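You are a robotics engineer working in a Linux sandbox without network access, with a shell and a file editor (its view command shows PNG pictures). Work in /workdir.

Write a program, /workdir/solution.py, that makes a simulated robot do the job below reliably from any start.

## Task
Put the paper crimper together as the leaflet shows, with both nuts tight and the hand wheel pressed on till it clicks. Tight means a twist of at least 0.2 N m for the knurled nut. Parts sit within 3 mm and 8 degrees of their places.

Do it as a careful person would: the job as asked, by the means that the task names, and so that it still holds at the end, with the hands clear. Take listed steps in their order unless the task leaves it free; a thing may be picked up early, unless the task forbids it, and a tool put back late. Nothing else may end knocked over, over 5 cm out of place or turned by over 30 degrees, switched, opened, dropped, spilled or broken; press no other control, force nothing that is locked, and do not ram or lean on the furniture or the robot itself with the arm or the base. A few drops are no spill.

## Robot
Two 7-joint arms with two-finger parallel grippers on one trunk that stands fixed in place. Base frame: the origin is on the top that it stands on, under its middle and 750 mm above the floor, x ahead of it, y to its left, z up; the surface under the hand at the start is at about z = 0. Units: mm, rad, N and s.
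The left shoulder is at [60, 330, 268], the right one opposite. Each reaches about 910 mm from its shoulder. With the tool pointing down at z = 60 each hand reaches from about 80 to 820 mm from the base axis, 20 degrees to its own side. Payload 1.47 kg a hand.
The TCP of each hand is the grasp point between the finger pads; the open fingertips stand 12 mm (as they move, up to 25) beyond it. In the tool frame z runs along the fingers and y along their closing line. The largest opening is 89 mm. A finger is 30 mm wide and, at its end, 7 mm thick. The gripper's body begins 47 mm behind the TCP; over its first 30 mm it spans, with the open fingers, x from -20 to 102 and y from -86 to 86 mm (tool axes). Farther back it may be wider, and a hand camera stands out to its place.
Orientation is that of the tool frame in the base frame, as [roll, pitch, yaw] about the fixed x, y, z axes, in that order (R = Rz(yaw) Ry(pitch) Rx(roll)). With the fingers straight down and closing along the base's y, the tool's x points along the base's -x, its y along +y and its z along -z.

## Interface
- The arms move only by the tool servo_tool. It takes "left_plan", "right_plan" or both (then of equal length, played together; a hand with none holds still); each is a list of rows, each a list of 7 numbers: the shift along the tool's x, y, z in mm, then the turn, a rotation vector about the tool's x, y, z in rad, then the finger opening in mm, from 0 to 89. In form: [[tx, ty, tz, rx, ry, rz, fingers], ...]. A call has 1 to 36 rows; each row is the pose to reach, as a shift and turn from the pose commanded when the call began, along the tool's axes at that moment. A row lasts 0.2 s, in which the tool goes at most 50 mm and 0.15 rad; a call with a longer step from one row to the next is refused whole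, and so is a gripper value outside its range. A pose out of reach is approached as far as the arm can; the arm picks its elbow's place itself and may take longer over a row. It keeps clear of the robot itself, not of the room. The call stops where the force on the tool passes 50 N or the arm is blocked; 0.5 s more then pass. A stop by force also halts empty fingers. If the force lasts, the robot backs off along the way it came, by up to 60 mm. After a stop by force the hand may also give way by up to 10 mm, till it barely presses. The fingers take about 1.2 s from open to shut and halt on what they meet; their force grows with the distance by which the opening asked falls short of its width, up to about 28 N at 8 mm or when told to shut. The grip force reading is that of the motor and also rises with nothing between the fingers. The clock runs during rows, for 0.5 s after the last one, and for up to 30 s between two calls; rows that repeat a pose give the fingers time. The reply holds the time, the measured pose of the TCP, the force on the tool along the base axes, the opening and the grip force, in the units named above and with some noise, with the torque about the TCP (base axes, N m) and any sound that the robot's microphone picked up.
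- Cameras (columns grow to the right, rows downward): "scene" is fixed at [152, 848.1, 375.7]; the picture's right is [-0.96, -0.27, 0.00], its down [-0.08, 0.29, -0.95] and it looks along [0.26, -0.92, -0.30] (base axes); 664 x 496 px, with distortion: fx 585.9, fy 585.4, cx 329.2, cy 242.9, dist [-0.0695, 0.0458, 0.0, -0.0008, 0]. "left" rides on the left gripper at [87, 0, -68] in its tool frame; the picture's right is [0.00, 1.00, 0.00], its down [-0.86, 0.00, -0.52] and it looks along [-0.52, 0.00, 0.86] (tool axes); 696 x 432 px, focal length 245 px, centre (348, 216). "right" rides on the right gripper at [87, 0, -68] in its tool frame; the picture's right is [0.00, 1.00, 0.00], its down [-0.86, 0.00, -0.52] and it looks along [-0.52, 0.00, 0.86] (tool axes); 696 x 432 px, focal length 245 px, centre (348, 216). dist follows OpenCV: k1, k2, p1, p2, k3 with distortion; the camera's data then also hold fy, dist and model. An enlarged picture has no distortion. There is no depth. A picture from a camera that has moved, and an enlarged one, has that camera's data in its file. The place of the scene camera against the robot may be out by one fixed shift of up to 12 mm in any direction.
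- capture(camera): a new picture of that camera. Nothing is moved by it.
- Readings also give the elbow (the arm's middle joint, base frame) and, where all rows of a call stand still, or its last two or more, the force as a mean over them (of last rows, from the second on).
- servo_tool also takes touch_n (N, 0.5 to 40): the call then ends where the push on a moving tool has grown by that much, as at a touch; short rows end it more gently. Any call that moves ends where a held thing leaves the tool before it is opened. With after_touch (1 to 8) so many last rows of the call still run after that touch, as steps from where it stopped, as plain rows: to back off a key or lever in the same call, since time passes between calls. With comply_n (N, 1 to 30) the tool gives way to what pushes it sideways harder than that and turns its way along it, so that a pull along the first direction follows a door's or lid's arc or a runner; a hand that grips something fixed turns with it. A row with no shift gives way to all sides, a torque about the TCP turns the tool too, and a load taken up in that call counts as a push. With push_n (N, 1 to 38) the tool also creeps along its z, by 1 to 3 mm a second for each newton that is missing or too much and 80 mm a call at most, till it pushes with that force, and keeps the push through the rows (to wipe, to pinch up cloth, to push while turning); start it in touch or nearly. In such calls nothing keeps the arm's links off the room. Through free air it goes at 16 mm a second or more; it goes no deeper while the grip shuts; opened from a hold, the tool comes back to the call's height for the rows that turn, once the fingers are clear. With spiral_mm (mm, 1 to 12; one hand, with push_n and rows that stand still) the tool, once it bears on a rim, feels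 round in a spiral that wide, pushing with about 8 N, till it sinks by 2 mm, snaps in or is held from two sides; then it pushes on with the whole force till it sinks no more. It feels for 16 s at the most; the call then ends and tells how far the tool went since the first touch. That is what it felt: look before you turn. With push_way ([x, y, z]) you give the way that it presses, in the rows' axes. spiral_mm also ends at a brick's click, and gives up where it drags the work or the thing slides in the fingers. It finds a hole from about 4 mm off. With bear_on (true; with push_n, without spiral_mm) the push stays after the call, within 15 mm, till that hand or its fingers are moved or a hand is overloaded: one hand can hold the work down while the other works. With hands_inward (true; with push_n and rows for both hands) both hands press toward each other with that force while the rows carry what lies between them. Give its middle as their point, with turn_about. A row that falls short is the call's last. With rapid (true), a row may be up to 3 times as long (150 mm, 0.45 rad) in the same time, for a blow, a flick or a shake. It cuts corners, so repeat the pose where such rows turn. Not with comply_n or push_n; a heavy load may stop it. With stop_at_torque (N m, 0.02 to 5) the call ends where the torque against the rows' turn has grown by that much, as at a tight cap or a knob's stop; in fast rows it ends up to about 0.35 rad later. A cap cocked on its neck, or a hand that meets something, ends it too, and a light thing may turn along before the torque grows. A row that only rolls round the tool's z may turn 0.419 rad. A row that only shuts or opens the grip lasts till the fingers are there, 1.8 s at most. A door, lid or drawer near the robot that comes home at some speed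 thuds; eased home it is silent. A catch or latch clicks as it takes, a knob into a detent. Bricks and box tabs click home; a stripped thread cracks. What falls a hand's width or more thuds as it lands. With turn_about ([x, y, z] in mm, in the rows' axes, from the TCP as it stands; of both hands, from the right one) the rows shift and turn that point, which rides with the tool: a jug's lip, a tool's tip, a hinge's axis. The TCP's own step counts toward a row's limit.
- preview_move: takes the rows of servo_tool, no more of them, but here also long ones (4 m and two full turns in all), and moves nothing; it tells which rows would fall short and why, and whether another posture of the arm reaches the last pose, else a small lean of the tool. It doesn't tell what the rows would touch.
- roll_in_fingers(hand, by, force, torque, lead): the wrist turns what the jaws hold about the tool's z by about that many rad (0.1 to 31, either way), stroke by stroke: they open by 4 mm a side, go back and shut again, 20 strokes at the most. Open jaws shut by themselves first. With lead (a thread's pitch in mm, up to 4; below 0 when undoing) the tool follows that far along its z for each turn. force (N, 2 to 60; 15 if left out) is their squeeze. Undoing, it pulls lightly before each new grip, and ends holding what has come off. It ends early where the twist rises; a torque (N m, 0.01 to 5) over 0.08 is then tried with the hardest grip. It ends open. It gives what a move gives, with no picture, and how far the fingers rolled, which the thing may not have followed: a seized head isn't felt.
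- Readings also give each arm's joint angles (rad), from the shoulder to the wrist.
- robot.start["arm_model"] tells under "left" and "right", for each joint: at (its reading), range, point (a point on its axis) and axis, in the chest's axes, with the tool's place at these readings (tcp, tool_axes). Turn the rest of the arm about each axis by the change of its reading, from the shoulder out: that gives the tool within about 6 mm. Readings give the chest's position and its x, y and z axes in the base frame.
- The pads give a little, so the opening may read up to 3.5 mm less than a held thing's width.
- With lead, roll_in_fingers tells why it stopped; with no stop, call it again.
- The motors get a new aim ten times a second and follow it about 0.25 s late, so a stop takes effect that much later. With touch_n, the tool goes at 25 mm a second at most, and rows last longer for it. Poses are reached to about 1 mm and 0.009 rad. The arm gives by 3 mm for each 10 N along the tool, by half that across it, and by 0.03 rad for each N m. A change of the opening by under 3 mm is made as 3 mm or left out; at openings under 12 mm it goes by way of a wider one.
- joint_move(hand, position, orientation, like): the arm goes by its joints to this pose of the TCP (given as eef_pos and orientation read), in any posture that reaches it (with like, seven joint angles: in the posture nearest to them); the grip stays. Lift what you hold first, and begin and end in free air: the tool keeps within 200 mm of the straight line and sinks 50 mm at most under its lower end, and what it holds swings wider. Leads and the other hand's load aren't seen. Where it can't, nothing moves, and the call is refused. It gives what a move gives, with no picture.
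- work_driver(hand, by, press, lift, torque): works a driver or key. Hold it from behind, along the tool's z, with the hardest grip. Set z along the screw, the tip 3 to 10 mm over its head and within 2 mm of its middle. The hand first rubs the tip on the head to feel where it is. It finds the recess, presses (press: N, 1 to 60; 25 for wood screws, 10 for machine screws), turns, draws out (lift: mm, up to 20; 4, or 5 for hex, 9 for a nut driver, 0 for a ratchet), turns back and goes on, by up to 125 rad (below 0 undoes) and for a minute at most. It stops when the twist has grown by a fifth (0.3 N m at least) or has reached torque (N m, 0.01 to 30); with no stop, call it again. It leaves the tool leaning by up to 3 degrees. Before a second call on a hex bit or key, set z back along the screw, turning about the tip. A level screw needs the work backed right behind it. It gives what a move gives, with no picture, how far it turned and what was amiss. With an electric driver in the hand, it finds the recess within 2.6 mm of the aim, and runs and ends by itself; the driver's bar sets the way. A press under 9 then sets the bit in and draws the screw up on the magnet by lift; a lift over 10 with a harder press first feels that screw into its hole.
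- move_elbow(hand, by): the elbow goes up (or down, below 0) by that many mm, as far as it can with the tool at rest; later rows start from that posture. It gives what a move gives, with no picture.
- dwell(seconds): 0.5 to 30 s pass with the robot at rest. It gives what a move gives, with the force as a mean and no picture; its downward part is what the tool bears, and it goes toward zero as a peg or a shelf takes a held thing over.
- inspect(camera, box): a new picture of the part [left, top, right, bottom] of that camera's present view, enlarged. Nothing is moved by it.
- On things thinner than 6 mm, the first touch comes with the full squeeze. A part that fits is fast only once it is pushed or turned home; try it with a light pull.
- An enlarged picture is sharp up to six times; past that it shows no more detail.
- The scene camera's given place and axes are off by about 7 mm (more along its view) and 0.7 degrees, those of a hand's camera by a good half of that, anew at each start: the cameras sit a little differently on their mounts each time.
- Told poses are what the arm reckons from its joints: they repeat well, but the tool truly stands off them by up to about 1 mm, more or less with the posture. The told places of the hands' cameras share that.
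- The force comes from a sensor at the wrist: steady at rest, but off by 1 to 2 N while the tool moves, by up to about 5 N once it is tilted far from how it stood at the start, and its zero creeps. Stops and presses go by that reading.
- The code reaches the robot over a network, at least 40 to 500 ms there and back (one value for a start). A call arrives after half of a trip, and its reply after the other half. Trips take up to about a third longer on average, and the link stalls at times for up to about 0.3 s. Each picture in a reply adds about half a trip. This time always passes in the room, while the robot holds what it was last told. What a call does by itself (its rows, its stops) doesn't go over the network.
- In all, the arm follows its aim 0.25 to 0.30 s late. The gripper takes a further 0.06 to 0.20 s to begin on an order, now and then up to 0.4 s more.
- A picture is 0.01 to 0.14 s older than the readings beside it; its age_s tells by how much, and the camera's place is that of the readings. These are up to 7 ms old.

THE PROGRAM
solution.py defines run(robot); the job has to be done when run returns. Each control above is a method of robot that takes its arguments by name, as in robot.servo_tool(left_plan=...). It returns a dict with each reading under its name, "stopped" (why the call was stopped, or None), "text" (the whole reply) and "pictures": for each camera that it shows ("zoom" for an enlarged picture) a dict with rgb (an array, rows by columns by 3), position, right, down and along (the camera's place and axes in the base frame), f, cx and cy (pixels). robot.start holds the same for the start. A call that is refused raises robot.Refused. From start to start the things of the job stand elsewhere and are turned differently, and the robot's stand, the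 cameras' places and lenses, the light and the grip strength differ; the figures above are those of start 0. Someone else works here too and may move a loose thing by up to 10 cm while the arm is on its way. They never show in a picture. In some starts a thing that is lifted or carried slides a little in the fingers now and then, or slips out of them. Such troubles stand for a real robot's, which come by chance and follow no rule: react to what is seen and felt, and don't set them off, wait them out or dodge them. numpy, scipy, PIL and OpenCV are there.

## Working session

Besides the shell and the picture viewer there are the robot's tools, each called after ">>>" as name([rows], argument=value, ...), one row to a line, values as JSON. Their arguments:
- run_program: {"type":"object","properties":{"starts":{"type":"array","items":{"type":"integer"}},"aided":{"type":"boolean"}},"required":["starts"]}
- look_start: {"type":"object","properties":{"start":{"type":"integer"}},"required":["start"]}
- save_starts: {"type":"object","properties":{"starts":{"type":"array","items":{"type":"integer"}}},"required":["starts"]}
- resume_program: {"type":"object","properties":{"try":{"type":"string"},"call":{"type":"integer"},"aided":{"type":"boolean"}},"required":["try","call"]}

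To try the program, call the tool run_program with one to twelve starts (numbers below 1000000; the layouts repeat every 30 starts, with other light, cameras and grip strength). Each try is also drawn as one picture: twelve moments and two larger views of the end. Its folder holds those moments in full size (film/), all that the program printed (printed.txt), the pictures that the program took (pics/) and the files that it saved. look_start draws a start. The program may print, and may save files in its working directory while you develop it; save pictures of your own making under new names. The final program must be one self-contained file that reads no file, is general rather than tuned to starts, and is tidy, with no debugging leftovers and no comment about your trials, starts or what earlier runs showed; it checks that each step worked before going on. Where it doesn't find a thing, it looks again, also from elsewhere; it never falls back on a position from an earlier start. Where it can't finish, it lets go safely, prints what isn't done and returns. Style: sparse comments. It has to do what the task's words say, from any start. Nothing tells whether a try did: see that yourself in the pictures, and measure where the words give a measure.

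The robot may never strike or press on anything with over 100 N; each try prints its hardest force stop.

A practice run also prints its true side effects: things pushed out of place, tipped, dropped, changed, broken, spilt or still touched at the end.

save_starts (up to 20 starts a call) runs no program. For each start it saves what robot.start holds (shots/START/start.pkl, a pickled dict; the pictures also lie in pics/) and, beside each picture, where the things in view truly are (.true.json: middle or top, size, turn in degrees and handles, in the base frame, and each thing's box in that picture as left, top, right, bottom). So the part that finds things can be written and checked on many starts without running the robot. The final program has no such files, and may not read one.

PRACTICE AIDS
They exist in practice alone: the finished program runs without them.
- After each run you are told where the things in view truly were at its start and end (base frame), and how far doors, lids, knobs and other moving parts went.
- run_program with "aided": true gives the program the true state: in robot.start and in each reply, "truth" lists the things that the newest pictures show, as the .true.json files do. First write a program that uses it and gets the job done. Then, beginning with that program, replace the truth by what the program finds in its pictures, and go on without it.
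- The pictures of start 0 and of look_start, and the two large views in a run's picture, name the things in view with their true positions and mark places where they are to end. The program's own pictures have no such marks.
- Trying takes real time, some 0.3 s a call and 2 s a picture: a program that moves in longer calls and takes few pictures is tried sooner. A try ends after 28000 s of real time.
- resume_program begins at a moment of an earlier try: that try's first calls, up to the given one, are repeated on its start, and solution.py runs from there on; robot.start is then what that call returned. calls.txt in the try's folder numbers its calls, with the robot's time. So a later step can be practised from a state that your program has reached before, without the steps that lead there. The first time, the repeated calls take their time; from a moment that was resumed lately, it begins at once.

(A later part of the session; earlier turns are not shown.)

```bash
cd /workdir && cut -c1-200 runs/045_start133/log.txt | grep -v "^#.* look\|SEEN" | head -220 | tail -150
```

```text
#265 464s picked ov 0.97 0.82 op 19.6 held [-0.3  0.   0.4] F [ 0.6 -0.4 -0.9]
#265 464s insert
#267 466s   load 0.87 [ 0.1 -0.1 -2.3][ 0.1 -0.2 -0.1] raw [ 2.9 -0.1 -5.4] net [ 0.1 -0.1 -2.3]
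#268 466s   frame 0.64 [-2.  -1.   0.3][-0.3  0.2  0.1] n 416
#271 474s   load 0.85 [-0.1 -0.  -0. ][0.  0.  0.1] raw [ 2.8 -0.1 -5.2] net [ 0.  -0.1 -2.3]
#272 474s   frame 0.66 [ 0.3 -0.1  0.4][ 0.1 -0.  -0. ] n 372
#274 480s   release [50.  -0.3 98.7][ -0.  -0. 180.] F [ 0.4 -0.3 -0.9] lean 7
#279 487s frame 0.69 [-0.3  0.3 -0.2][-0.   0.2 -0.1] n 420
#282 489s frame 0.65 [ 0.2 -0.4 -0.6][-0.  -0.2  0.1] n 396
#283 489s SEATED pressure block ov 0.94 0.80 [-0.5  0.3 -1.1] tilt 0.011 [0.8, 0.55]
#292 496s locate pressure block [ 352. -112.] -> [ 354.6 -116.1    9.8][105. -36. 105.] up [1. 0. 0.] 0.72 3
#292 496s plan right c4.4 w26 g13 45>45 [ 328. -254.   22.]
#300 519s picked ov 0.97 0.90 op 25.9 held [0.  0.  0.2] F [ 0.7 -0.1 -1. ]
#300 519s set_down
#302 524s   load 0.99 [ 2.5 -0.1 -0.8][ 0.   7.9 -0.1] raw [ 4.8 -0.1 -3.2] net [ 2.5 -0.1 -0.8]
#304 530s     ! servo_tool {'stopped': 'in row 14 (rmuch as was asked; the'} [ 350.7 -248.    41.2] F [ 0.6 -0.4 -0.1] op 25.9
#305 531s   release [-163.4  203.2   25.3][ -28.  112. -111.] F [ 0.2 -0.3  2.7] lean 45
#317 545s locate pressure block [ 328. -254.] -> [ 327.4 -254.1   22. ][  16. -119. -119.] up [ 0.  1. -0.] 0.75 3
#317 545s plan right c4.1 w20 g13 38>52 seat
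#325 561s     ! servo_tool {'stopped': 'in row 6 (rimanded pose is now the'} [ 321.7 -233.9  137.3] F [ 0.6 -0.5 -0.7] op 0.0
#326 562s pick FAILED it slipped out of the fingers 0.78
>>> pressure block: it slipped out of the fingers
#372 633s survey [215.6 -18.9  -0.3][  0.  -0. 167.] [array([ 1.7,  3.7, -3.9]), array([ -1.1,  -1.7, -16.3])] {'bea': [], 'pre': [[328, -252], [58, 2], [38, -44]], 'dri': [[250, -340], [498, -360], [
#381 642s locate pressure block [ 328. -252.] -> [ 327.6 -253.    22. ][89. 12. 12.] up [-0.  1.  0.] 0.75 3
#381 642s plan right c4.1 w20 g13 38>52 seat
#389 660s picked ov 0.94 0.77 op 19.6 held [0.3 0.  0.4] F [ 0.5  0.1 -0.7]
#389 660s insert
#391 666s   load 0.89 [ 0.   0.4 -2.6][0.2 0.3 0.1] raw [ 3.1  0.4 -5.8] net [ 0.   0.4 -2.6]
#392 666s   frame 0.72 [-0.5 -0.2  0.1][-0.1  0.1 -0.1] n 204
#395 674s   load 0.85 [ 0.1  0.  -0.2][0.  0.3 0.1] raw [ 3.5  0.4 -6.3] net [ 0.2  0.4 -2.8]
#396 674s   frame 0.74 [ 0.1  0.1 -0.4][0.  0.  0.1] n 235
#398 680s   release [-50.3  -1.  104.1][-180.    0.   -0.] F [1.6 3.3 2.8] lean 52
#403 688s frame 0.64 [0.7 0.2 0.3][ 0.4 -0.2 -0.1] n 393
#406 690s frame 0.65 [-0.8 -0.2  0.2][-0.3  0.1  0.2] n 379
#407 690s SEATED pressure block ov 0.69 0.82 [-0.2 -0.4 -2.4] tilt 0.004 [0.82, 0.52]
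#416 698s locate bridge plate [ 192. -180.] -> [ 190.  -184.1    9. ][  0.   0. 150.] up [-0.  0.  1.] 0.73 3
#416 698s plan right c1.6 w32 g13 23>22 seat
#424 719s picked ov 0.95 0.78 op 31.8 held [-0.1  0.   0.1] F [ 0.1  0.1 -5.5]
#424 719s insert
#426 721s   load 0.85 [ 0.9 -0.1  0.7][ 0.2  0.1 -0.3] raw [ 0.9 -0.1  0.7] net [ 0.9 -0.1  0.7]
#427 721s   frame 0.69 [ 0.3 -0.3  0.1][-0.2  0.1 -0.1] n 318
#430 728s   load 0.85 [ 0.1  0.  -0. ][0.  0.3 0. ] raw [ 1.  -0.   0.7] net [ 0.9 -0.   0.7]
#431 728s   frame 0.70 [-0.  -0.  -0.2][ 0. -0.  0.] n 282
#433 734s     ! servo_tool {'stopped': 'in row 16 (rmuch as was asked; the'} [216.3 -14.3 158.4] F [ 0.4  0.1 -3.4] op 31.8
#435 736s   load 0.79 [ 0. -0. -0.][ 0.   0.1 -0. ] raw [ 1.  -0.1  0.6] net [ 0.9 -0.1  0.7]
#436 736s   frame 0.71 [0.  0.4 0.1][ 0.1  0.  -0. ] n 275
#438 740s     ! servo_tool {'stopped': 'in row 7 (riuch as was asked; the '} [216.4 -14.2 158.3] F [ 0.5  0.6 -3.5] op 31.8
#441 743s     ! servo_tool {'stopped': 'in row 3 (riuch as was asked; the '} [216.9 -13.6 162.9] F [ 0.1 -0.4 -4.6] op 31.8
#444 748s     ! servo_tool {'stopped': 'in row 7 (riuch as was asked; the '} [216.6 -15.4 162.8] F [ 0.3  0.6 -3.9] op 31.8
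#447 752s     ! servo_tool {'stopped': 'in row 6 (riuch as was asked; the '} [217.5 -14.3 162.7] F [-0.1  0.9 -4. ] op 31.8
#450 756s     ! servo_tool {'stopped': 'in row 7 (riuch as was asked; the '} [215.7 -13.8 162.7] F [ 1.2  0.5 -3.9] op 31.8
#453 760s     ! servo_tool {'stopped': 'in row 7 (riuch as was asked; the '} [217.2 -15.2 162.8] F [ 0.4  0.2 -2.5] op 31.8
#456 764s     ! servo_tool {'stopped': 'in row 6 (riuch as was asked; the '} [215.9 -13.2 162.9] F [ 1.3 -3.2 -3.4] op 31.8
#459 768s     ! servo_tool {'stopped': 'in row 6 (riuch as was asked; the '} [217.6 -13.8 163.4] F [-0.1 -0.3 -4.5] op 31.8
#462 772s     ! servo_tool {'stopped': 'in row 7 (riuch as was asked; the '} [215.4 -15.3 162.6] F [ 0.8  1.2 -4.7] op 31.8
#463 774s insert FAILED it does not go in 0.71
>>> bridge plate: it does not go in
#465 776s load 0.84 [-1.8 -0.1  4.8][ 0.1 -0.   0. ] raw [-0.3 -0.1  4.8] net [-0.9 -0.1  5.5]
#465 776s set_down
#469 785s     ! servo_tool {'stopped': 'in row 13 (rmuch as was asked; the'} [ 192.9 -179.8   60.5] F [ 0.4  0.7 -4.3] op 31.8
#470 786s   release [-12.8 166.2  14. ][  0.   0. -17.] F [-1.  -0.9  2.6] lean 22
#518 855s survey [215.4 -19.   -0.5][  0.   0. 167.] [array([ 1.7,  3.7, -3.9]), array([ -1.1,  -1.7, -16.3])] {'bea': [], 'pre': [[222, -444], [282, -446], [282, -444], [58, -2]], 'dri': [[480, -376]
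#527 866s locate bridge plate [ 192. -180.] -> [ 190.5 -183.4    9. ][  0.   0. 150.] up [0. 0. 1.] 0.73 3
#527 866s plan right c1.6 w32 g13 23>23 seat
#535 888s picked ov 0.95 0.78 op 31.8 held [ 0.2  0.  -0.4] F [ 0.5  0.3 -5.6]
#535 888s insert
#537 890s   load 0.82 [-3.2  0.   6.6][ 0.1 -3.1 -0.1] raw [-2.6  0.   6. ] net [-3.2  0.   6.6]
#538 890s   frame 0.69 [-0.  -0.2  0.5][-0.1  0.   0.1] n 310
#541 896s   load 0.82 [-0.3 -0.   0.2][-0.  -0.4  0. ] raw [-2.7  0.   6. ] net [-3.4  0.   6.9]
#542 896s   frame 0.66 [ 0.2  0.1 -0.2][ 0. -0. -0.] n 248
#544 902s     ! servo_tool {'stopped': 'in row 17 (rmuch as was asked; the'} [217.5 -12.8 163.8] F [ 0.5  0.6 -4. ] op 31.8
#546 904s   load 0.83 [ 0.1 -0.   0.1][-0.1  0.3 -0. ] raw [-2.5 -0.   6.1] net [-3.3 -0.   7. ]
#547 904s   frame 0.68 [ 0.1  0.2 -0.1][ 0.  0. -0.] n 256
#549 908s     ! servo_tool {'stopped': 'in row 7 (riuch as was asked; the '} [217.8 -12.2 164. ] F [ 0.3  0.5 -4. ] op 31.8
#552 912s     ! servo_tool {'stopped': 'in row 6 (riuch as was asked; the '} [217.8 -11.3 164.4] F [-0.1 -0.1 -4.5] op 31.8
#555 916s     ! servo_tool {'stopped': 'in row 8 (riuch as was asked; the '} [217.  -13.4 163.9] F [ 0.2  0.1 -3.1] op 31.8
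#558 920s     ! servo_tool {'stopped': 'in row 6 (riuch as was asked; the '} [218.  -12.  164.1] F [-0.8  0.8 -4.4] op 31.8
#561 925s     ! servo_tool {'stopped': 'in row 7 (riuch as was asked; the '} [215.9 -12.  163.8] F [ 0.2  0.1 -2.8] op 31.8
#564 929s     ! servo_tool {'stopped': 'in row 6 (riuch as was asked; the '} [217.9 -11.6 164.1] F [-2.5 -1.3 -4. ] op 31.8
#567 933s     ! servo_tool {'stopped': 'in row 8 (riuch as was asked; the '} [216.  -13.3 164.1] F [ 0.8  0.8 -3.8] op 31.8
#570 937s     ! servo_tool {'stopped': 'in row 5 (riuch as was asked; the '} [217.9 -13.2 165.2] F [-0.3  1.  -4.4] op 31.8
#573 941s     ! servo_tool {'stopped': 'in row 7 (riuch as was asked; the '} [216.3 -11.5 164.2] F [ 0.4 -0.6 -4.8] op 31.8
#574 944s insert FAILED it does not go in 0.68
>>> bridge plate: it does not go in
#576 945s load 0.80 [-1.9  0.1 -0.7][ 0.1 -5.5 -0. ] raw [-4.9  0.1  5.9] net [-5.2  0.1  6.2]
#576 945s set_down
#579 953s     ! servo_tool {'stopped': 'in row 13 (rmuch as was asked; the'} [ 195.1 -175.1   62.1] F [ 0.6  0.7 -3.9] op 31.8
#580 954s   release [-12.8 165.4  14.9][ -0.   0. -17.] F [-0.7 -0.5  2.6] lean 31
#628 1028s survey [215.5 -18.9  -0.7][  0.  -0. 167.] [array([ 1.7,  3.7, -3.9]), array([ -1.1,  -1.7, -16.3])] {'bea': [], 'pre': [[218, -444], [272, -448], [272, -446], [38, -44]], 'dri': [[250, -34
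#637 1039s locate bridge plate [ 194. -180.] -> [ 190.6 -183.2    9. ][ -0.   0. 150.] up [-0.  0.  1.] 0.75 3
#637 1039s plan right c1.6 w32 g13 23>23 seat
#645 1061s picked ov 0.95 0.77 op 31.8 held [-0.1  0.  -0.1] F [ 0.3  0.2 -5.4]
#645 1061s insert
#647 1063s   load 0.84 [ 0.8 -0.  -1.9][ 0.1  0.2 -0. ] raw [ 3.8 -0.  -5.2] net [ 0.8 -0.  -1.9]
#648 1063s   frame 0.71 [-0.2 -0.2  0.5][-0.1  0.   0.1] n 318
#651 1070s   load 0.84 [0. 0. 0.][-0.   0.1  0. ] raw [ 3.8 -0.  -5.1] net [ 0.8 -0.  -1.9]
#652 1070s   frame 0.72 [ 0.1  0.2 -0.2][ 0.  -0.1 -0. ] n 281
#654 1076s   release [ -0.3  -0.3 113.4][-0.  0. -0.] F [ 0.5  0.4 -2.1] lean 22
#659 1089s frame 0.58 [ 0.8  0.6 -0.5][ 0.2 -0.2 -0.1] n 430
#662 1093s frame 0.47 [-1.4 -0.8  0.2][-0.1  0.3  0.1] n 422
#663 1093s SEATED bridge plate ov 0.98 0.73 [-0.4  0.2 -0.4] tilt 0.003 [0.73, 0.29, 0.73, 0.73]
#672 1103s locate nut [ 208. -328.] -> [ 206.8 -325.2   18.5][ -0.   0. 151.] up [-0.  0.  1.] 0.62 3
#672 1103s plan right c1.9 w26 g13 38>38 seat
#680 1126s     ! servo_tool {'stopped': 'in row 8 (rimanded pose is now the'} [ 209.4 -322.2  171.6] F [ 0.5  0.2 -1.2] op 0.0
#681 1127s pick FAILED it slipped out of the fingers 0.65
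>>> nut: it slipped out of the fingers
#727 1192s survey [215.5 -18.6  -0.6][  0.  -0. 167.] [array([ 1.7,  3.7, -3.9]), array([ -1.1,  -1.7, -16.3])] {'bea': [], 'pre': [[218, -444], [290, -448], [290, -446], [58, 2]], 'dri': [[496, -358]
#736 1202s locate nut [ 212. -330.] -> [ 211.6 -328.    18.5][ -0.   0. 143.] up [-0. -0.  1.] 0.65 3
#736 1202s plan right c1.9 w26 g13 38>37 seat
#744 1226s picked ov 0.84 0.67 op 26.6 held [-0.4  0.   0.2] F [ 0.5  0.3 -1.8]
#744 1226s insert
#745 1226s     REFUSED joint_move it found no way ther [166.1 -22.5 282.9]
#746 1226s     REFUSED joint_move it found no way ther [180.7  19.7 380. ]
#749 1233s   load 0.76 [ 0.2 -0.1 -2.7][-0.1  0.7 -0.1] raw [ 3.6 -0.1 -5.7] net [ 0.2 -0.1 -2.7]
#750 1233s   frame 0.73 [-0.3 -0.2  0.3][-0.  -0.2  0. ] n 89
#753 1240s   load 0.77 [ 0.3 -0.  -0.4][-0.  -0.  -0.1] raw [ 4.7 -0.1 -6.8] net [ 0.5 -0.2 -3.1]
#754 1240s   frame  [0. 0. 0.][0. 0. 0.] n 67
#756 1245s   release [ 48.8  16.1 140.5][ -0.   0. -30.] F [4.1 1.8 1.2] lean 36
#759 1251s tighten
#763 1258s   frame 0.61 [-0.   0.2  0.2][-0.1  0.2 -0.2] n 210
#797 1337s     ! servo_tool {'stopped': 'in row 11 (r the commanded pose is'} [162.7 -24.1 152.3] F [ 3.3  0.6 -0.8] op 25.9
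#812 1353s   twist [ 9.  9. 15. 18. 22. 18. 13. 11. 19. 24. 28. 39.]
#812 1353s   release None F [ 0.5  0.1 -0.9] lean 0
#817 1361s frame 0.59 [ 0.7 -0.1 -0.2][0.2 0.  0.1] n 295
#820 1367s frame 0.59 [ 0.1 -0.   0.2][-0.1 -0.  -0.1] n 278
#821 1367s SEATED nut ov 0.62 0.66 [ 0.2 -0.1 -0.5] tilt 0.006 [0.66, 0.23]
#830 1376s locate nut [ 294. -354.] -> [ 293.9 -352.1   18.5][ -0.  -0. 121.] up [-0. -0.  1.] 0.69 3
#830 1376s plan right c1.3 w26 g13 15>15 seat
#838 1396s picked ov 0.62 0.69 op 26.3 held [-0.1  0.   0.1] F [ 0.8  0.1 -1.7]
#838 1396s insert
#840 1399s   load 0.85 [-0.2 -0.1 -2.6][-0.3  0.3 -0.3] raw [ 2.6 -0.1 -5.6] net [-0.2 -0.1 -2.6]
#841 1399s   frame 0.65 [-0.5  0.1 -0.1][-0.   0.1  0.2] n 264
#844 1406s   load 0.79 [ 0.1 -0.  -0.2][0.1 0.3 0. ] raw [ 2.9 -0.1 -5.9] net [-0.1 -0.1 -2.7]
#845 1406s   frame 0.62 [-1.  -0.3 -0.5][ 0.1 -0.1 -0.2] n 287
#847 1410s     ! servo_tool {'stopped': 'in row 4 (riuch as was asked; the '} [267.5 -14.3 170.3] F [ 0.7 -0.3 -0.3] op 26.3
#849 1411s   load 0.79 [ 0. -0. -0.][-0.   0.2  0. ] raw [ 2.9 -0.1 -5.9] net [-0.1 -0.2 -2.8]
#850 1411s   frame 0.64 [0.  0.  0.1][0. 0. 0.] n 284
#852 1415s     ! servo_tool {'stopped': 'in row 4 (riuch as was asked; the '} [267.5 -14.1 170.2] F [ 0.8 -0.3 -0.6] op 26.3
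#855 1420s     ! servo_tool {'stopped': 'in row 11 (rmuch as was asked; the'} [269.1 -14.1 158.8] F [ 1.8  0.8 -0.7] op 26.3
#856 1421s   release [-51.8 -17.7 140.2][  0.   0. -45.] F [ 2.   1.1 -4. ] lean 16
#859 1426s tighten
#863 1431s   frame 0.46 [ 1.  -0.3  0.7][-0.2  0.1  0.2] n 287
#897 1510s     ! servo_tool {'stopped': 'in row 6 (rithe commanded pose is '} [267.8 -13.3 153.1] F [ 0.7  3.5 -1.2] op 26.3
#912 1526s   twist [ 8. 10. 19. 21. 20. 15. 12. 16. 23. 26. 31. 38.]
#912 1526s   release None F [ 0.   2.4 -1. ] lean 0
#917 1537s frame 0.68 [ 0.5 -0.1  0.3][ 0.1 -0.2 -0.3] n 263
#920 1544s frame 0.74 [-0.4 -0.2 -0. ][0.  0.4 0. ] n 254
#921 1544s SEATED nut ov 0.67 0.59 [-0.5  0.  -1.4] tilt 0.001 [0.59, 0.25]
#921 1544s tighten
#925 1551s   frame 0.69 [-0.2  0.4 -0.4][-0.1 -0.3 -0. ] n 162
```

```bash
cd /workdir && cat src/g_job.py
```

```text
# ---------------------------------------------------------------- the job

SURVEY = [([240, 620, 400], [270, 430, 0]), ([430, 370, 400], [300, 330, 0]),
          ([210, 200, 400], [270, 230, 0]), ([420, 110, 400], [300, 130, 0])]
ON_FLOOR = [3, 3, 1, 0.005, 0.005, 0.03]
AT_REST = [1.5, 1.5, 0.3, 0.004, 0.004, 0.02]
IN_FINGERS = [2, 1, 2, 0.02, 0.03, 0.02]
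ON_SEAT = [1.5, 0.5, 2, 0.02, 0.03, 0.02]
OFFSETS = 1.25 * np.array(list(itertools.product(range(-3, 4), repeat=2)))
SLIDES = [(0, 0), (4, 0), (-4, 0), (0, 4), (0, -3), (-3, 7), (3, 7)]
SWIVELS = (-0.45, -0.3, 0.3, 0.45)
GOOD_FIT, POOR_FIT = 0.4, 0.3
ATTEMPTS = 16
AXLE_HEIGHT, NUT_ON_STUD, NUT_HOME = 47.7, 138.5, 130.0
PITCH, STROKE, TIGHT, WELL_TIGHT = 1.25, 2.65, 0.23, 0.29


class Seat:
    """A part's place in the frame's axes. Coming in against way, it can first touch at lead from there.
    Farther in, it can be shifted by play to either side."""

    def __init__(self, place, lead, R=np.eye(3), way=Z, play=(1.25, 1.25)):
        self.T, self.lead, self.way, self.play = pose(place, R), lead, way, np.array(play)
        self.sides = np.array([np.cross(Y, way), Y])


def in_slots(z):
    return [Seat([u * SLOT_X, 0, z], POST_TOP + 13 - z) for u in ENDS]


def roller_seat(z, end):
    return Seat([0, 0, z], POST_TOP + 8 - z, np.c_[end * Y, Z, end * X], play=(3.75, 0))


def wheel_seat(end):
    return Seat([end * 80.8, 0, AXLE_HEIGHT], 18, np.c_[end * Y, Z, end * X], end * X)


def on_studs():
    return [Seat([u * SLOT_X, u * POST_Y, NUT_ON_STUD], STUD_TOP + 9.5 - NUT_ON_STUD) for u in ENDS]


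def upward(T):
    """The steepest way up between the fingers."""
    return unit(Z - T[:3, 1] * T[2, 1])


def eyes_around(point, angles, radii, height=310):
    return [np.r_[point[:2], height] + rot(Z * a) @ X * r for a in angles for r in radii]


class Job:
    def __init__(self, robot):
        self.arms = [Arm(robot, "left"), Arm(robot, "right")]
        self.frame, self.table, self.entered = None, None, None
        self.built, self.doubted, self.loose = [], [], {}
        self.stale, self.clicked = True, False

    # what is where

    def parts(self, F):
        return [(kind.shape, F @ seat.T) for kind, seat in self.built]

    def standing(self):
        return [(FRAME, self.frame)] + self.parts(self.frame)

    def ground(self):
        return np.maximum(self.table.ground, np.minimum(relief(FRAME, self.frame), BASE_TOP))

    def room(self, without=None, ahead=(), berth=12):
        hull = self.table.heights()
        if without:
            hull = np.where(cv2.dilate(relief(*without), disc(4)) > 0, self.table.ground, hull)
        known = np.max([self.table.ground] + [relief(*thing) for thing in (*self.standing(), *ahead)], 0)
        return Room(hull, known, berth)

    def goals(self, kind, seats):
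        return [Goal(self.frame @ seat.T @ spin, 0.0, kind.drop, seat) for seat in seats for spin in kind.spins]

    def use(self, arm):
        for other in self.arms:
            if other is not arm:
                other.park()
        return arm

    def arm_near(self, point):
        return self.use(self.arms[int(point[1] < 0)])

    def survey(self):
        """Looks over the whole table with both hands. The first time, it also calibrates their cameras on the frame."""
        views = []
        for arm in self.arms:
            self.use(arm).grip(89)
            wide = [arm.capture() for eye, target in SURVEY if arm.face([arm.outward * eye], arm.outward * target)]
            new = arm.tint is None
            if new:
                arm.tint = np.median([view.hues()[:330:4, ::4].reshape(-1, 3) for view in wide], (0, 1))
            views += wide
            F, close = self.spot_frame(views), []
            for angle in FULL * (np.arange(4) + 0.5) / 4 * arm.outward[1]:
                if arm.face(eyes_around(F[:3, 3], angle + np.array([-0.4, 0, 0.4]), (80, 130)), F[:3, 3] + 60 * Z):
                    views.append(arm.capture())
                    close.append(arm.look(apply(F, FRAME.corners), 12))
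            F, score = self.fit_frame(calibrate(arm, close, F) if new else F, close, COARSE + FINE)
            if score < POOR_FIT:
                arm.tint = None if new else arm.tint
                raise Failed("the frame was not found")
            self.frame = F
        self.table = Table(views)
        self.table.take(FRAME, self.frame)
        overhead = self.table.overhead()
        for arm in self.arms:
            arm.overhead = overhead
        self.loose, self.stale = {kind: self.spots(kind, views) for kind in KINDS}, False

    def fit_frame(self, F, views, reaches, load=(), slack=0.35):
        return fit(FRAME, F, views, reaches, [*self.parts(F), *load], (level(F), np.eye(3), ON_FLOOR), slack)

    def spot_frame(self, views):
        """Where the frame roughly stands: where it was last, or else about where its colour shows."""
        guesses = [pose(np.r_[place, 0], rot(Z * yaw)) for place, yaw in spots(BASE, views)[:1]]
        if self.frame is None and not guesses:
            raise Failed("the frame was not found")
        if self.frame is None:
            return guesses[0]
        F, score = self.fit_frame(self.frame, views, COARSE[2:7], slack=1)
        if score > GOOD_FIT + 0.1 or not guesses:
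            return F
        guess = min((guesses[0] @ turn(Z * a) for a in (0, np.pi)), key=lambda G: apart(G, self.frame)[1])
        starts = [guess @ pose(shift, rot(Z * a)) for shift in [0 * X, *ring(6) * 16] for a in (-0.17, 0, 0.17)]
        fits = [self.fit_frame(start, views, (12, 12, *COARSE[:7]), slack=1) for start in starts]
        return max((F, score), *fits, key=lambda t: t[1])[0]

    def spots(self, kind, views):
        things = self.standing()[0 if kind is PLATE else 1:]
        return spots(kind, views, cv2.dilate(sum((relief(*thing) for thing in things), np.zeros(GRID)), disc(4)))

    def examine(self, kind, place, yaw):
        """Looks at a place from three sides. Gives the pose of the part there, or None, and the wide pictures."""
        arm, heights = self.arm_near(place), self.room().heights
        target = np.r_[place, self.ground()[cells(place)] + 13]
        outward = np.arctan2(*(place - arm.shoulder[:2])[::-1])
        wide, close = [], []
        for angle in outward + np.array([-2.1, 0, 2.1]):
            eyes = eyes_around(target, angle + np.linspace(-0.8, 0.8, 5), (100, 170))
            rays = np.linspace(target, eyes, 60)[6:]
            hidden = (heights[cells(rays)] > rays[..., 2]).sum(0)
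            if arm.face([eye for eye, n in zip(eyes, hidden) if n <= hidden.min()], target) or arm.face(eyes, target):
                wide.append(arm.capture())
                close.append(arm.look(target + np.vstack([np.eye(3), -np.eye(3)]) * kind.shape.radius, 12))
                self.table.carve(wide[-1])
        if len(close) < 2:
            return None, wide
        T, score = locate(kind, close, place, yaw, self.ground(), self.standing())
        for spot in self.loose[IDLER][:1] if kind is DRIVE else ():
            neighbour, agreement = locate(IDLER, wide, *spot, self.ground())
            if agreement > GOOD_FIT:
                self.table.take(TOP_ROLLER, neighbour)
                self.table.put(TOP_ROLLER, neighbour)
        return (T if score > GOOD_FIT else None), wide

    def find(self, kind):
        """Yields the poses of loose parts of a kind. Where one is gone, it looks round about, then everywhere."""
        for again in range(2):
            if again:
                self.survey()
            listed = self.loose[kind][:8 if again else 2]
            queue, known = listed[:], [place for place, _ in listed]
            while queue:
                place, yaw = spot = queue.pop(0)
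                T, wide = self.examine(kind, place, yaw)
                if T is not None:
                    yield T
                elif wide and any(spot is other for other in listed[:2]):
                    self.forget(place)
                    nearby = [s for s in self.spots(kind, wide) if np.linalg.norm(s[0] - place) < 160]
                    queue = [s for s in nearby if np.linalg.norm(known - s[0], axis=1).min() > 8][:1] + queue

    def forget(self, place, radius=20):
        for kind, found in self.loose.items():
            self.loose[kind] = [spot for spot in found if np.linalg.norm(spot[0] - place) > radius]

    def note_loose(self, kind, T):
        self.table.put(kind.shape, T)
        length = T[:3, np.ptp(kind.shape.corners, axis=0).argmax()]
        self.loose[kind].insert(0, (apply(T, kind.shape.middle)[:2], np.arctan2(length[1], length[0])))

    def see_frame(self, arm):
        """Fits the frame anew as this hand sees it from where it is, if it sees enough of it."""
        load = [(arm.kind.shape, arm.T @ arm.held)] if arm.kind else []
        view = arm.look(apply(self.frame, FRAME.corners))
        edges = view.match(FRAME, self.frame, 1, self.parts(self.frame) + load)
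        if not edges or len(edges[0]) < 50:
            return
        F, score = self.fit_frame(self.frame, [view], CLOSE, load)
        if score < 0.6:
            wider, again = self.fit_frame(self.frame, [view], COARSE + FINE, load)
            F, score = (wider, again) if again > score + 0.03 else (F, score)
        if score < POOR_FIT:
            raise Lost("the frame is not where it was")
        self.frame = F

    def see_load(self, arm):
        """Fits the part in the fingers anew. It may have slid, but the picture must clearly bear that out."""
        shape, T, axes, others = arm.kind.shape, arm.T @ arm.held, arm.T[:3, :3], self.standing()
        view, fits = arm.look(apply(T, shape.corners), 8), []
        if view.match(shape, T, 1, others) is None:
            return
        for (x, z), angle in [*itertools.product(SLIDES, (0, -0.15, 0.15)), *itertools.product(SLIDES[:4:3], SWIVELS)]:
            start = arm.T @ pose(PADS + [x, 0, z], rot(Y * angle)) @ shifted(arm.held, -PADS)
            found, score = fit(shape, start, [view], CLOSE, others, (start, axes, IN_FINGERS))
            doubt = min(0.35, np.dot(apart(found, T), [0.025, 1.5]))
            fits.append(((support(shape, found, view, others) + 15) * (1 - doubt), score, found))
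        _, score, found = max(fits, key=lambda t: t[0])
        if score < POOR_FIT:
            raise Failed(f"the {arm.kind.name} sits badly in the fingers")
        arm.held = arm.likeliest_hold(inv(view.tool) @ found)

    def see_stub(self, arm, seat):
        """Centres the wheel's seat on the stub, which has some play in the slots."""
        D = next(self.frame @ s.T for kind, s in self.built if kind is DRIVE)
        others = [(WHEEL, arm.T @ arm.held)] + [thing for thing in self.standing() if thing[0] is not DRIVE_ROLLER]
        D, score = fit(DRIVE_ROLLER, D, [arm.look(apply(D, [0, 0, 72]), 22)], NEAR[2:] + FINE[2:], others,
                       (D, self.frame[:3, :3], [1, 1, 0.3, 0.01, 0.003, 0.01]))
        tip = apply(inv(self.frame) @ D, [0, 0, 82])
        if score > POOR_FIT:
            seat.T[1:3, 3] = np.clip(tip[1:], [-1.5, AXLE_HEIGHT - 1], [1.5, AXLE_HEIGHT + 1])

    def fit_seated(self, kind, seat, views):
        """The pose of a part on or near its seat, or None."""
        T, axes, others = self.frame @ seat.T, self.frame[:3, :3], self.standing()
        starts = [T, shifted(T, axes @ seat.way * 7)]
        if kind.shape.radius > 50:
            starts += [nudged(T, np.r_[axes @ [u * 2.5, 0, 3.5], axes @ Y * -u * 0.07]) for u in ENDS]
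        if kind is HAND_WHEEL:
            starts = [start @ turn(Z * a) for start in starts for a in np.arange(4) * FULL / 48]
        fits = [fit(kind.shape, start, views, CLOSE, others, (start, axes, ON_SEAT)) for start in starts]
        found, score = max(fits, key=lambda t: t[1] - 0.01 * apart(T, t[0])[0])
        return found if score > POOR_FIT and overlap(kind, found, views, others) > 0.15 else None

    def see_seated(self, kind, seat):
        """Looks at a seat from two or more of the sides that show most of it. Gives the part's pose, or None."""
        def in_sight(eye):
            points, facing, _ = kind.shape.edges(apply(inv(T), eye))
            return np.mean(cover(self.standing(), apply(T, points[facing]), eye) == 0)

        T, views = self.frame @ seat.T, []
        arm = self.use(min(self.arms, key=lambda arm: arm.parked))
        eyes = sorted(eyes_around(T[:3, 3], np.arange(12) * FULL / 12, [170], 290), key=in_sight)
        while eyes:
            eye, before = eyes.pop(), self.frame
            if not arm.face([eye], T[:3, 3]):
                continue
            eyes = [other for other in eyes if np.linalg.norm(other - eye) > 100]
            self.see_frame(arm)
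            for view in views:
                view.carry(self.frame @ inv(before))
            views.append(arm.look(apply(self.frame @ seat.T, kind.shape.corners), 12))
            if len(views) > 1 or not eyes:
                found = self.fit_seated(kind, seat, views[-2:])
                if found is not None:
                    return found
        return None

    def askew(self, kind, seat, T):
        T = inv(self.frame) @ T
        shift, tilt = T[:3, 3] - seat.T[:3, 3], np.linalg.norm(T[:3, 2] - seat.T[:3, 2])
        if kind.shape.radius > 50:
            return abs(shift[0]) > 1.9 or np.linalg.norm(shift) > 2.9 or tilt > 0.04
        return not self.clicked if kind is HAND_WHEEL else np.linalg.norm(shift) > 4

    # moving a part

    def plan(self, kind, T, seats, shifts=0, berth=12):
        """A grasp that takes the part to a seat, else one that first lays it down more handily, else a drag."""
        room, goals = self.room((kind.shape, T), berth=berth), self.goals(kind, seats)
        direct = room.search(self.arms, kind, T, goals)
        if direct and direct.cost < 5.5:
            return direct
        places = room.clearings(self.table.ground, T[:2, 3])
        options = [(direct.cost, direct)] if direct else []
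        for rank, rest in enumerate(kind.rests[:3]):
            rests = resting_goals(kind, kind.ups([rest]), places)
            for _ in range(3):
                plan = room.search(self.arms, kind, T, rests)
                onward = plan and room.search(self.arms, kind, kind.tidied(plan.goal.T), goals)
                if plan:
                    cost = max(plan.cost, onward.cost) + 1 if onward else plan.cost + (5 + 1.5 * rank) * (1 + shifts)
                    options.append((cost + 3 * kind.smooth, plan))
                if not plan or rank > 1 or onward and onward.cost < 4.5:
                    break
                rests = [goal for goal in rests if not alike(goal.T, plan.goal.T, 40, 0.9)]
        if options:
            return min(options, key=lambda option: option[0])[1]
        plan = room.search(self.arms, kind, T, resting_goals(kind, [T[2, :3]], places), partial(grasps, rough=True))
        plan = plan or room.search(self.arms, kind, T, room.ways_out(kind, T), touches)
        return self.plan(kind, T, seats, shifts, berth - 5) if plan is None and berth > 5 else plan
< truncated lines 300-335 >
...y * 8), P, step=(5, 2.5), touch_n=6) and between(P, arm.aim)[2] > 2.5:
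            raise Failed("something is in the fingers' way")
        arm.reach(shifted(P, way * max(0.0, 0.4 * (arm.force[2] - 3))), 3)
        arm.grip(0)
        if not (12 if plan.rough else plan.width - 4) < arm.opening < plan.width + 3:
            arm.grip(plan.width + plan.gap)
            raise Failed("the fingers did not close on it")
        arm.spurned.pop()
        arm.kind, arm.held, arm.origin = kind, inv(arm.T) @ found, found
        arm.width = round(arm.opening + 0.5) if plan.rough else plan.width
        arm.held[1, 3] = inv(plan.tool)[1, 3]
        arm.taken = arm.held
        self.table.take(kind.shape, T)
        self.forget(T[:2, 3], kind.shape.radius * 0.9)
        clear = shifted(arm.aim, out * 20)
        arm.move(clear, arm.raised(clear), step=(7, 30))

    def release(self, arm):
        arm.grip(arm.width + GAPS[1] + 1)
        clear = shifted(arm.aim, upward(arm.aim) * 30)
        arm.move(clear, arm.raised(clear), step=(12, 35))
        arm.grip(70)

    def set_down(self, arm, goals, blind=False):
        """A part that has swivelled too far in the fingers is set down as it was taken: the table rights it."""
        def choose():
            with suppress(Failed):
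                return room.best_goal(arm, goals)
            arm.held = arm.taken
            return room.best_goal(arm, goals)

        kind, room = arm.kind, self.room()
        arm.travel(choose()[0].T @ inv(arm.held))
        if not blind:
            self.see_load(arm)
        goal, lift = choose()
        P = shifted(goal.T, Z * max(lift, 0.5)) @ inv(arm.held)
        arm.reach(shifted(P, Z * 45))
        if not arm.move(shifted(P, Z * 12), P, step=(5, 2), touch_n=5):
            if between(P, arm.T)[2] > 16:
                self.table.put(WHEEL, goal.T)
                arm.spurned.append(P)
                raise Failed("something lies where it was to go")
            arm.move(shifted(P, Z * max(0.5, between(P, arm.T)[2] - 2)), step=3)
        self.release(arm)
        self.note_loose(kind, goal.T)

    def line_up(self, arm, seats):
        """Brings the held part high over a seat. Gives the seat, the part's turn on it and how far it will drop."""
        goal, _ = self.room().best_goal(arm, self.goals(arm.kind, seats))
        seat = self.entered = goal.seat
        for _ in range(3):
            arm.travel(self.before(arm, seat, inv(self.frame @ seat.T) @ goal.T, seat.lead + 6))
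            self.see_load(arm)
            self.see_frame(arm)
            goal, lift = self.room().best_goal(arm, self.goals(arm.kind, [seat]))
            spin = inv(self.frame @ seat.T) @ goal.T
            if alike(arm.T, arm.raised(self.before(arm, seat, spin, seat.lead + 6)), 40, 0.4):
                break
        return seat, spin, max(lift, 0.7)

    def before(self, arm, seat, spin, distance, offset=(0, 0)):
        """The tool's pose that has the held part that far before its seat."""
        return self.frame @ shifted(seat.T, seat.way * distance + offset @ seat.sides) @ spin @ inv(arm.held)

    def offsets(self, arm, seat):
        """Sideways shifts to try, likeliest first: a picture tells least along its line of sight."""
        sight = seat.sides @ self.frame[:3, :3].T @ arm.T[:3, :3] @ arm.sight()
        doubt = np.linalg.inv(np.eye(2) + 3 * np.outer(sight, sight))
        return sorted(OFFSETS, key=lambda offset: offset @ doubt @ offset)[:21]

    def insert(self, arm, seats):
        """Brings the held part before a seat, lines it up by sight, and feels it in."""
        def at(distance, offset=(0, 0)):
            return self.before(arm, seat, spin, distance, offset)

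        seat, spin, gap = self.line_up(arm, seats)
        arm.reach(shifted(at(seat.lead + 6), Z * 40), 8, touch_n=9)
        if arm.kind is HAND_WHEEL:
            self.see_frame(arm)
            self.see_stub(arm, seat)
        arm.reach(at(seat.lead + 6), 5, touch_n=7)
        try:
            if arm.kind is HAND_WHEEL:
                arm.heard = ""
                self.press(arm, at, self.feel_in(arm, seat, at, 5))
            else:
                self.feel_in(arm, seat, at, gap)
        except Failed:
            if arm.kind:
                arm.move(at(seat.lead + 8), step=5)
            raise
        self.release(arm)

    def feel_in(self, arm, seat, at, gap):
        """Goes in up to gap before the seat, shifting sideways where the part touches. Gives the shift that worked."""
        shifts = self.offsets(arm, seat)
        queue, start, inside = [shifts[0]] + shifts, seat.lead + 4, False
            if n < 2:
                self.see_load(arm)
                if arm.kind is not HAND_WHEEL:
                    self.see_frame(arm)
            offset = queue.pop(0)
            arm.move(at(start, offset), step=4)
            marks = np.maximum([start - 12, min(start - 12, gap + 9), gap], gap)
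            went = arm.move(*(at(d, offset) for d in marks), step=(1.6, 5, 2), touch_n=7)
            left = between(at(0), arm.T)[:3] @ self.frame[:3, :3] @ seat.way
            if left < gap + 2:
                if not went:
                    arm.move(at(max(left, gap) + 0.5, offset), step=2)
                return offset
            if left < seat.lead - 6 and not inside:
                queue, inside = [offset + shift for shift in shifts if (np.abs(shift) <= seat.play).all()], True
            if not queue:
                raise Lost("it does not go in")
            start = min(left + 5, seat.lead + 4)
            arm.move(at(start, offset), step=4)

    def press(self, arm, at, offset):
        """Pushes the wheel on until it clicks, bearing down a little so that the frame keeps its footing.
        Should the frame slide first, it holds better against a brisk push."""
        sink, weight = 0.0, np.clip(arm.force[2], -2, 1)
        for distance in [*np.arange(-1.5, -13.6, -1.5), -19, -25]:
            brisk = distance < -15
            if brisk:
                arm.move(at(distance + 20, offset), step=5)
            arm.move(shifted(at(distance, offset), -Z * sink), step=22 if brisk else 2)
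            push = np.linalg.norm(arm.force[:2])
            self.clicked = "snap" in arm.heard or "click" in arm.heard
            if self.clicked:
                return arm.move(at(distance + push / 4, offset), step=2)
            if push > 32:
                break
            sink += np.clip(0.25 * push + weight - arm.force[2], -4, 4) / 8
        raise Lost("it did not click")

    def over_nut(self, seat):
        """Brings the open fingers down round the nut on a stud."""
        def over(z, yaw):
            return pose(apply(self.frame, [*seat.T[:2, 3], z]) + Z * (fingertip(26) - 2), rot(Z * yaw) @ DOWN)

        def ease(option):
            posture = option[0].posture(over(NUT_ON_STUD, option[1]))
            return posture.strain + 0.3 * abs(posture.joints[6]) + 0.3 * option[0].parked

        arm, yaw = min(itertools.product(self.arms, np.arange(16) * FULL / 16), key=ease)
        self.use(arm).travel(over(NUT_ON_STUD, yaw))
        arm.grip(38)
        arm.reach(over(NUT_ON_STUD + 35, yaw))
        self.see_frame(arm)
        arm.reach(over(seat.T[2, 3], yaw), 5, touch_n=7)
        return arm

    def take_nut(self, arm):
        """Takes a fresh grip on the nut with the wrist wound back. Gives the torque's reading at rest."""
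        arm.grip(36)
        arm.spin(-STROKE - arm.roll())
        arm.lift_elbow()
        rest = arm.torque[2]
        arm.grip(0)
        if abs(arm.opening - 26.4) > 3:
            arm.grip(38)
            self.entered = None
            raise Lost("it is not on its stud")
        return rest

    def tighten(self, seat):
        """Runs a nut down in long strokes until it binds, then turns it on in small steps, reading the twist."""
        arm, loose, twist = self.over_nut(seat), seat.T[2, 3] > NUT_HOME, 0.0
        for stroke in range(16):
            rest = self.take_nut(arm)
            if loose:
                if stroke == 0:
                    arm.move(shifted(arm.aim, -Z), step=1)
                loose = arm.spin(STROKE - arm.roll(), PITCH, stop_at_torque=0.15)
                continue
            for _ in range(20):
                arm.spin(0.06)
                twist = max(twist, arm.torque[2] - rest)
                if twist > WELL_TIGHT:
                    break
            if twist > TIGHT:
                seat.T[2, 3] = NUT_HOME
                break
            loose = twist < 0.1
        arm.width = 30
        self.release(arm)
        if twist < TIGHT:
            raise Failed("it did not come tight")

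    def recover(self):
        """Lifts both hands clear and puts what they hold back, or else on a free place."""
        for arm in self.arms:
            arm.rise()
            if arm.kind:
                self.entered, origin = None, arm.origin
                with suppress(Failed):
                    self.see_load(arm)
                places = self.room().clearings(self.table.ground, arm.T[:2, 3])
                if apply(origin, arm.kind.shape.corners)[:, 2].min() < BASE_TOP + 3:
                    goals = [Goal(origin, -2.0, 6.0, None), *resting_goals(arm.kind, [origin[2, :3]], places)]
                else:
                    goals = resting_goals(arm.kind, arm.kind.ups(arm.kind.rests), places)
                self.set_down(arm, goals, blind=True)

    def fetch(self, kind, seats):
        """Finds a part, lays it more handily as often as needed, and brings it to a seat."""
        for shifts in range(5):
            plans = ((T, self.plan(kind, T, seats, shifts)) for T in self.find(kind))
            T, plan = next((pair for pair in plans if pair[1]), (None, None))
            if plan is None:
                raise Hopeless(f"no {kind.name} lies where it can be taken")
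            if not plan.width:
                self.drag(kind, T, plan)
                continue
            self.pick(kind, T, plan)
            if plan.goal.seat:
                return self.insert(plan.arm, seats)
            self.set_down(plan.arm, [plan.goal], plan.rough)
        raise Failed("it does not come to lie handily")

    def reseat(self, kind, seat, T):
        """Takes a part that sits askew out again and puts it in afresh. A nut is left to be turned again."""
        if kind is KNURLED_NUT:
            seat.T[2, 3] = max(NUT_HOME, (inv(self.frame) @ T)[2, 3])
        elif plan := self.room().search(self.arms, kind, kind.tidied(T), self.goals(kind, [seat])):
            self.pick(kind, kind.tidied(T), plan, self.frame[:3, :3] @ seat.way)
            self.insert(plan.arm, [seat])

    def install(self, kind, seats):
        """Puts one part of a kind on one of the seats, which it takes from the list."""
        doubts = 0
        for attempt in range(ATTEMPTS):
            try:
                self.recover()
                if self.stale:
                    self.survey()
                if self.entered is None:
                    self.fetch(kind, seats)
                seat = self.entered
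                if kind is KNURLED_NUT:
                    self.tighten(seat)
                T = self.see_seated(kind, seat)
                if T is None and not (self.clicked or kind is KNURLED_NUT):
                    self.entered = None
                    raise Lost("it is not seen on its seat")
                if T is not None and self.askew(kind, seat, T):
                    doubts += 1
                    if doubts < 4:
                        self.reseat(kind, seat, T)
                        continue
                    self.doubted.append(kind.name)
                self.entered = None
                self.built.append((kind, seat))
                return seats.remove(seat)
            except Failed as why:
                print(f"{kind.name}: {why}")
                self.stale |= isinstance(why, Lost) or attempt % 4 == 3
        raise Hopeless(f"the {kind.name} could not be fitted")

    def retighten(self):
        """The first nut may have slackened as the second drew the plate down."""
        seat = next(seat for kind, seat in self.built if kind is KNURLED_NUT)
        for _ in range(2):
            try:
                self.recover()
                return self.tighten(seat)
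            except Failed as why:
                print(f"nut: {why}")
        self.doubted.append(KNURLED_NUT.name)

    def stub_end(self):
        """The end of the frame where the wheel will be easier to put on."""
        ahead = [(BRIDGE, self.frame @ pose(Z * POST_TOP))] + [(NUT, self.frame @ seat.T) for seat in on_studs()]
        place = self.room().clearings(self.table.ground, [300, 200])[0][0]
        T = HAND_WHEEL.standing(np.eye(3), place)
        room = self.room(ahead=ahead)

        def cost(end):
            plan = room.search(self.arms, HAND_WHEEL, T, self.goals(HAND_WHEEL, [wheel_seat(end)]))
            return plan.cost if plan else 100 - end * self.frame[0, 0]
        return min(ENDS, key=cost)

    def prepare(self):
        for _ in range(3):
            try:
                for arm in self.arms:
                    arm.move(shifted(arm.aim, Z * max(5, 340 - arm.aim[2, 3])))
                return self.survey()
            except Failed as why:
                print(f"frame: {why}")
        raise Hopeless("the frame was not found")

    def assemble(self, todo):
        self.prepare()
        end = self.stub_end()
        seats = {BEARING_BLOCK: in_slots(27), DRIVE: [roller_seat(AXLE_HEIGHT, end)], IDLER: [roller_seat(77, 1)],
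                 PRESSURE_BLOCK: in_slots(97.5), PLATE: [Seat(Z * POST_TOP, STUD_TOP - POST_TOP)],
                 KNURLED_NUT: on_studs(), HAND_WHEEL: [wheel_seat(end)]}
        while todo:
            if todo[0] is HAND_WHEEL:
                self.retighten()
            self.install(todo[0], seats[todo[0]])
            todo.pop(0)

    def let_go(self):
        """Lowers what is still held to where it was taken, until it touches."""
        for arm in self.arms:
            if arm.kind:
                arm.travel(arm.origin @ inv(arm.taken))
                arm.move(arm.origin @ inv(arm.taken), step=8, touch_n=5)
                self.release(arm)

    def finish(self):
        for action in [self.recover] * 3 + [self.let_go] + [arm.park for arm in self.arms]:
            try:
                action()
            except Failed as why:
                print(why)


def run(robot):
    job = Job(robot)
    todo = [BEARING_BLOCK] * 2 + [DRIVE, IDLER] + [PRESSURE_BLOCK] * 2 + [PLATE] + [KNURLED_NUT] * 2 + [HAND_WHEEL]
    try:
        job.assemble(todo)
        print("The crimper is together." + "".join(f" The {name} may not sit right." for name in job.doubted))
    except Exception as why:
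        print(f"Stopped: {why}. Not fitted:", ", ".join(kind.name for kind in todo))
    job.finish()
```

```bash
cd /workdir && sed -n 296,340p src/g_job.py; sed -n 424,470p runs/045_start133/calls.txt | cut -c1-260; ls runs/045_start133/pics | grep -E "^4[2-4][0-9]|^54[0-9]|^65[0-9]" | head -40
```

```text
            return min(options, key=lambda option: option[0])[1]
        plan = room.search(self.arms, kind, T, resting_goals(kind, [T[2, :3]], places), partial(grasps, rough=True))
        plan = plan or room.search(self.arms, kind, T, room.ways_out(kind, T), touches)
        return self.plan(kind, T, seats, shifts, berth - 5) if plan is None and berth > 5 else plan

    def approach(self, kind, T, plan):
        """Brings the fingers over the part at T. Gives its pose as the hand sees it from there."""
        arm, P = self.use(plan.arm), T @ plan.tool
        arm.travel(shifted(P, upward(P) * 50))
        arm.grip(max(plan.width, 20) + plan.gap)
        arm.reach(shifted(P, upward(P) * 50))
        views, others = [arm.look(apply(T, kind.shape.corners), 10)], self.standing()
        starts = [shifted(T, shift) for shift in [0 * X, *ring(6) * 2.5]]
        fits = [fit(kind.shape, start, views, CLOSE, others, (T, np.eye(3), AT_REST)) for start in starts]
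        found, score = max(fits, key=lambda t: t[1] - 0.02 * apart(T, t[0])[0])
        arm.spurned.append(P)
        if score < POOR_FIT or apart(found, T)[0] > 5 or overlap(kind, found, views, others) < 0.15:
            raise Failed("it is no longer where it was")
        return found

    def drag(self, kind, T, plan):
        """Draws a part out into the open under the shut fingertips."""
        arm, P = plan.arm, self.approach(kind, T, plan) @ plan.tool
        arm.grip(0)
        arm.move(shifted(P, Z * 8), shifted(P, Z * -5), step=(5, 1), touch_n=3)
        if between(P, arm.T)[2] > 4:
            raise Failed("something is in the fingers' way")
        arm.move(shifted(arm.aim, -Z * np.clip(0.3 * (6 - arm.force[2]), 0, 2)), step=1)
        arm.move(shifted(arm.aim, between(T, plan.goal.T)[:3]), step=3, touch_n=15)
        arm.move(shifted(arm.aim, Z * 30), step=10)
        self.table.take(kind.shape, T)
        self.forget(T[:2, 3])
        self.note_loose(kind, plan.goal.T)

    def pick(self, kind, T, plan, out=Z):
        """Takes the part at T and draws it clear along out."""
        found = self.approach(kind, T, plan)
        arm, P = plan.arm, found @ plan.tool
        way = upward(P)
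        if not arm.move(shifted(P, way * 8), P, step=(5, 2.5), touch_n=6) and between(P, arm.aim)[2] > 2.5:
            raise Failed("something is in the fingers' way")
        arm.reach(shifted(P, way * max(0.0, 0.4 * (arm.force[2] - 3))), 3)
        arm.grip(0)
        if not (12 if plan.rough else plan.width - 4) < arm.opening < plan.width + 3:
            arm.grip(plan.width + plan.gap)
424 719.3 s servo_tool
425 721.1 s joint_move
426 721.2 s inspect
427 722.0 s inspect
428 725.6 s servo_tool
429 728.2 s servo_tool
430 728.3 s inspect
431 729.3 s inspect
432 730.4 s servo_tool
433 734.3 s servo_tool
434 735.5 s servo_tool
435 735.6 s inspect
436 736.5 s inspect
437 737.6 s servo_tool
438 739.5 s servo_tool
439 740.9 s servo_tool
440 742.0 s servo_tool
441 743.3 s servo_tool
442 744.5 s servo_tool
443 745.5 s servo_tool
444 747.5 s servo_tool
445 748.7 s servo_tool
446 749.7 s servo_tool
447 751.6 s servo_tool
448 752.8 s servo_tool
449 753.9 s servo_tool
450 755.8 s servo_tool
451 757.0 s servo_tool
452 758.0 s servo_tool
453 760.0 s servo_tool
454 761.3 s servo_tool
455 762.3 s servo_tool
456 764.0 s servo_tool
457 765.3 s servo_tool
458 766.3 s servo_tool
459 768.0 s servo_tool
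460 769.3 s servo_tool
461 770.3 s servo_tool
462 772.3 s servo_tool
463 774.3 s servo_tool
464 775.8 s servo_tool
465 775.9 s inspect
466 777.9 s servo_tool
467 779.6 s joint_move
468 781.8 s servo_tool
469 785.0 s servo_tool
470 786.0 s servo_tool
420_right.json
420_right.png
421_zoom.json
421_zoom.png
423_right.json
423_right.png
424_zoom.json
424_zoom.png
427_right.json
427_right.png
428_zoom.json
428_zoom.png
432_zoom.json
432_zoom.png
438_zoom.json
438_zoom.png
439_zoom.json
439_zoom.png
442_zoom.json
442_zoom.png
443_zoom.json
443_zoom.png
540_left.json
540_left.png
541_zoom.json
541_zoom.png
543_left.json
543_left.png
544_zoom.json
544_zoom.png
546_left.json
546_left.png
547_zoom.json
547_zoom.png
650_left.json
650_left.png
651_zoom.json
651_zoom.png
654_left.json
654_left.png
```

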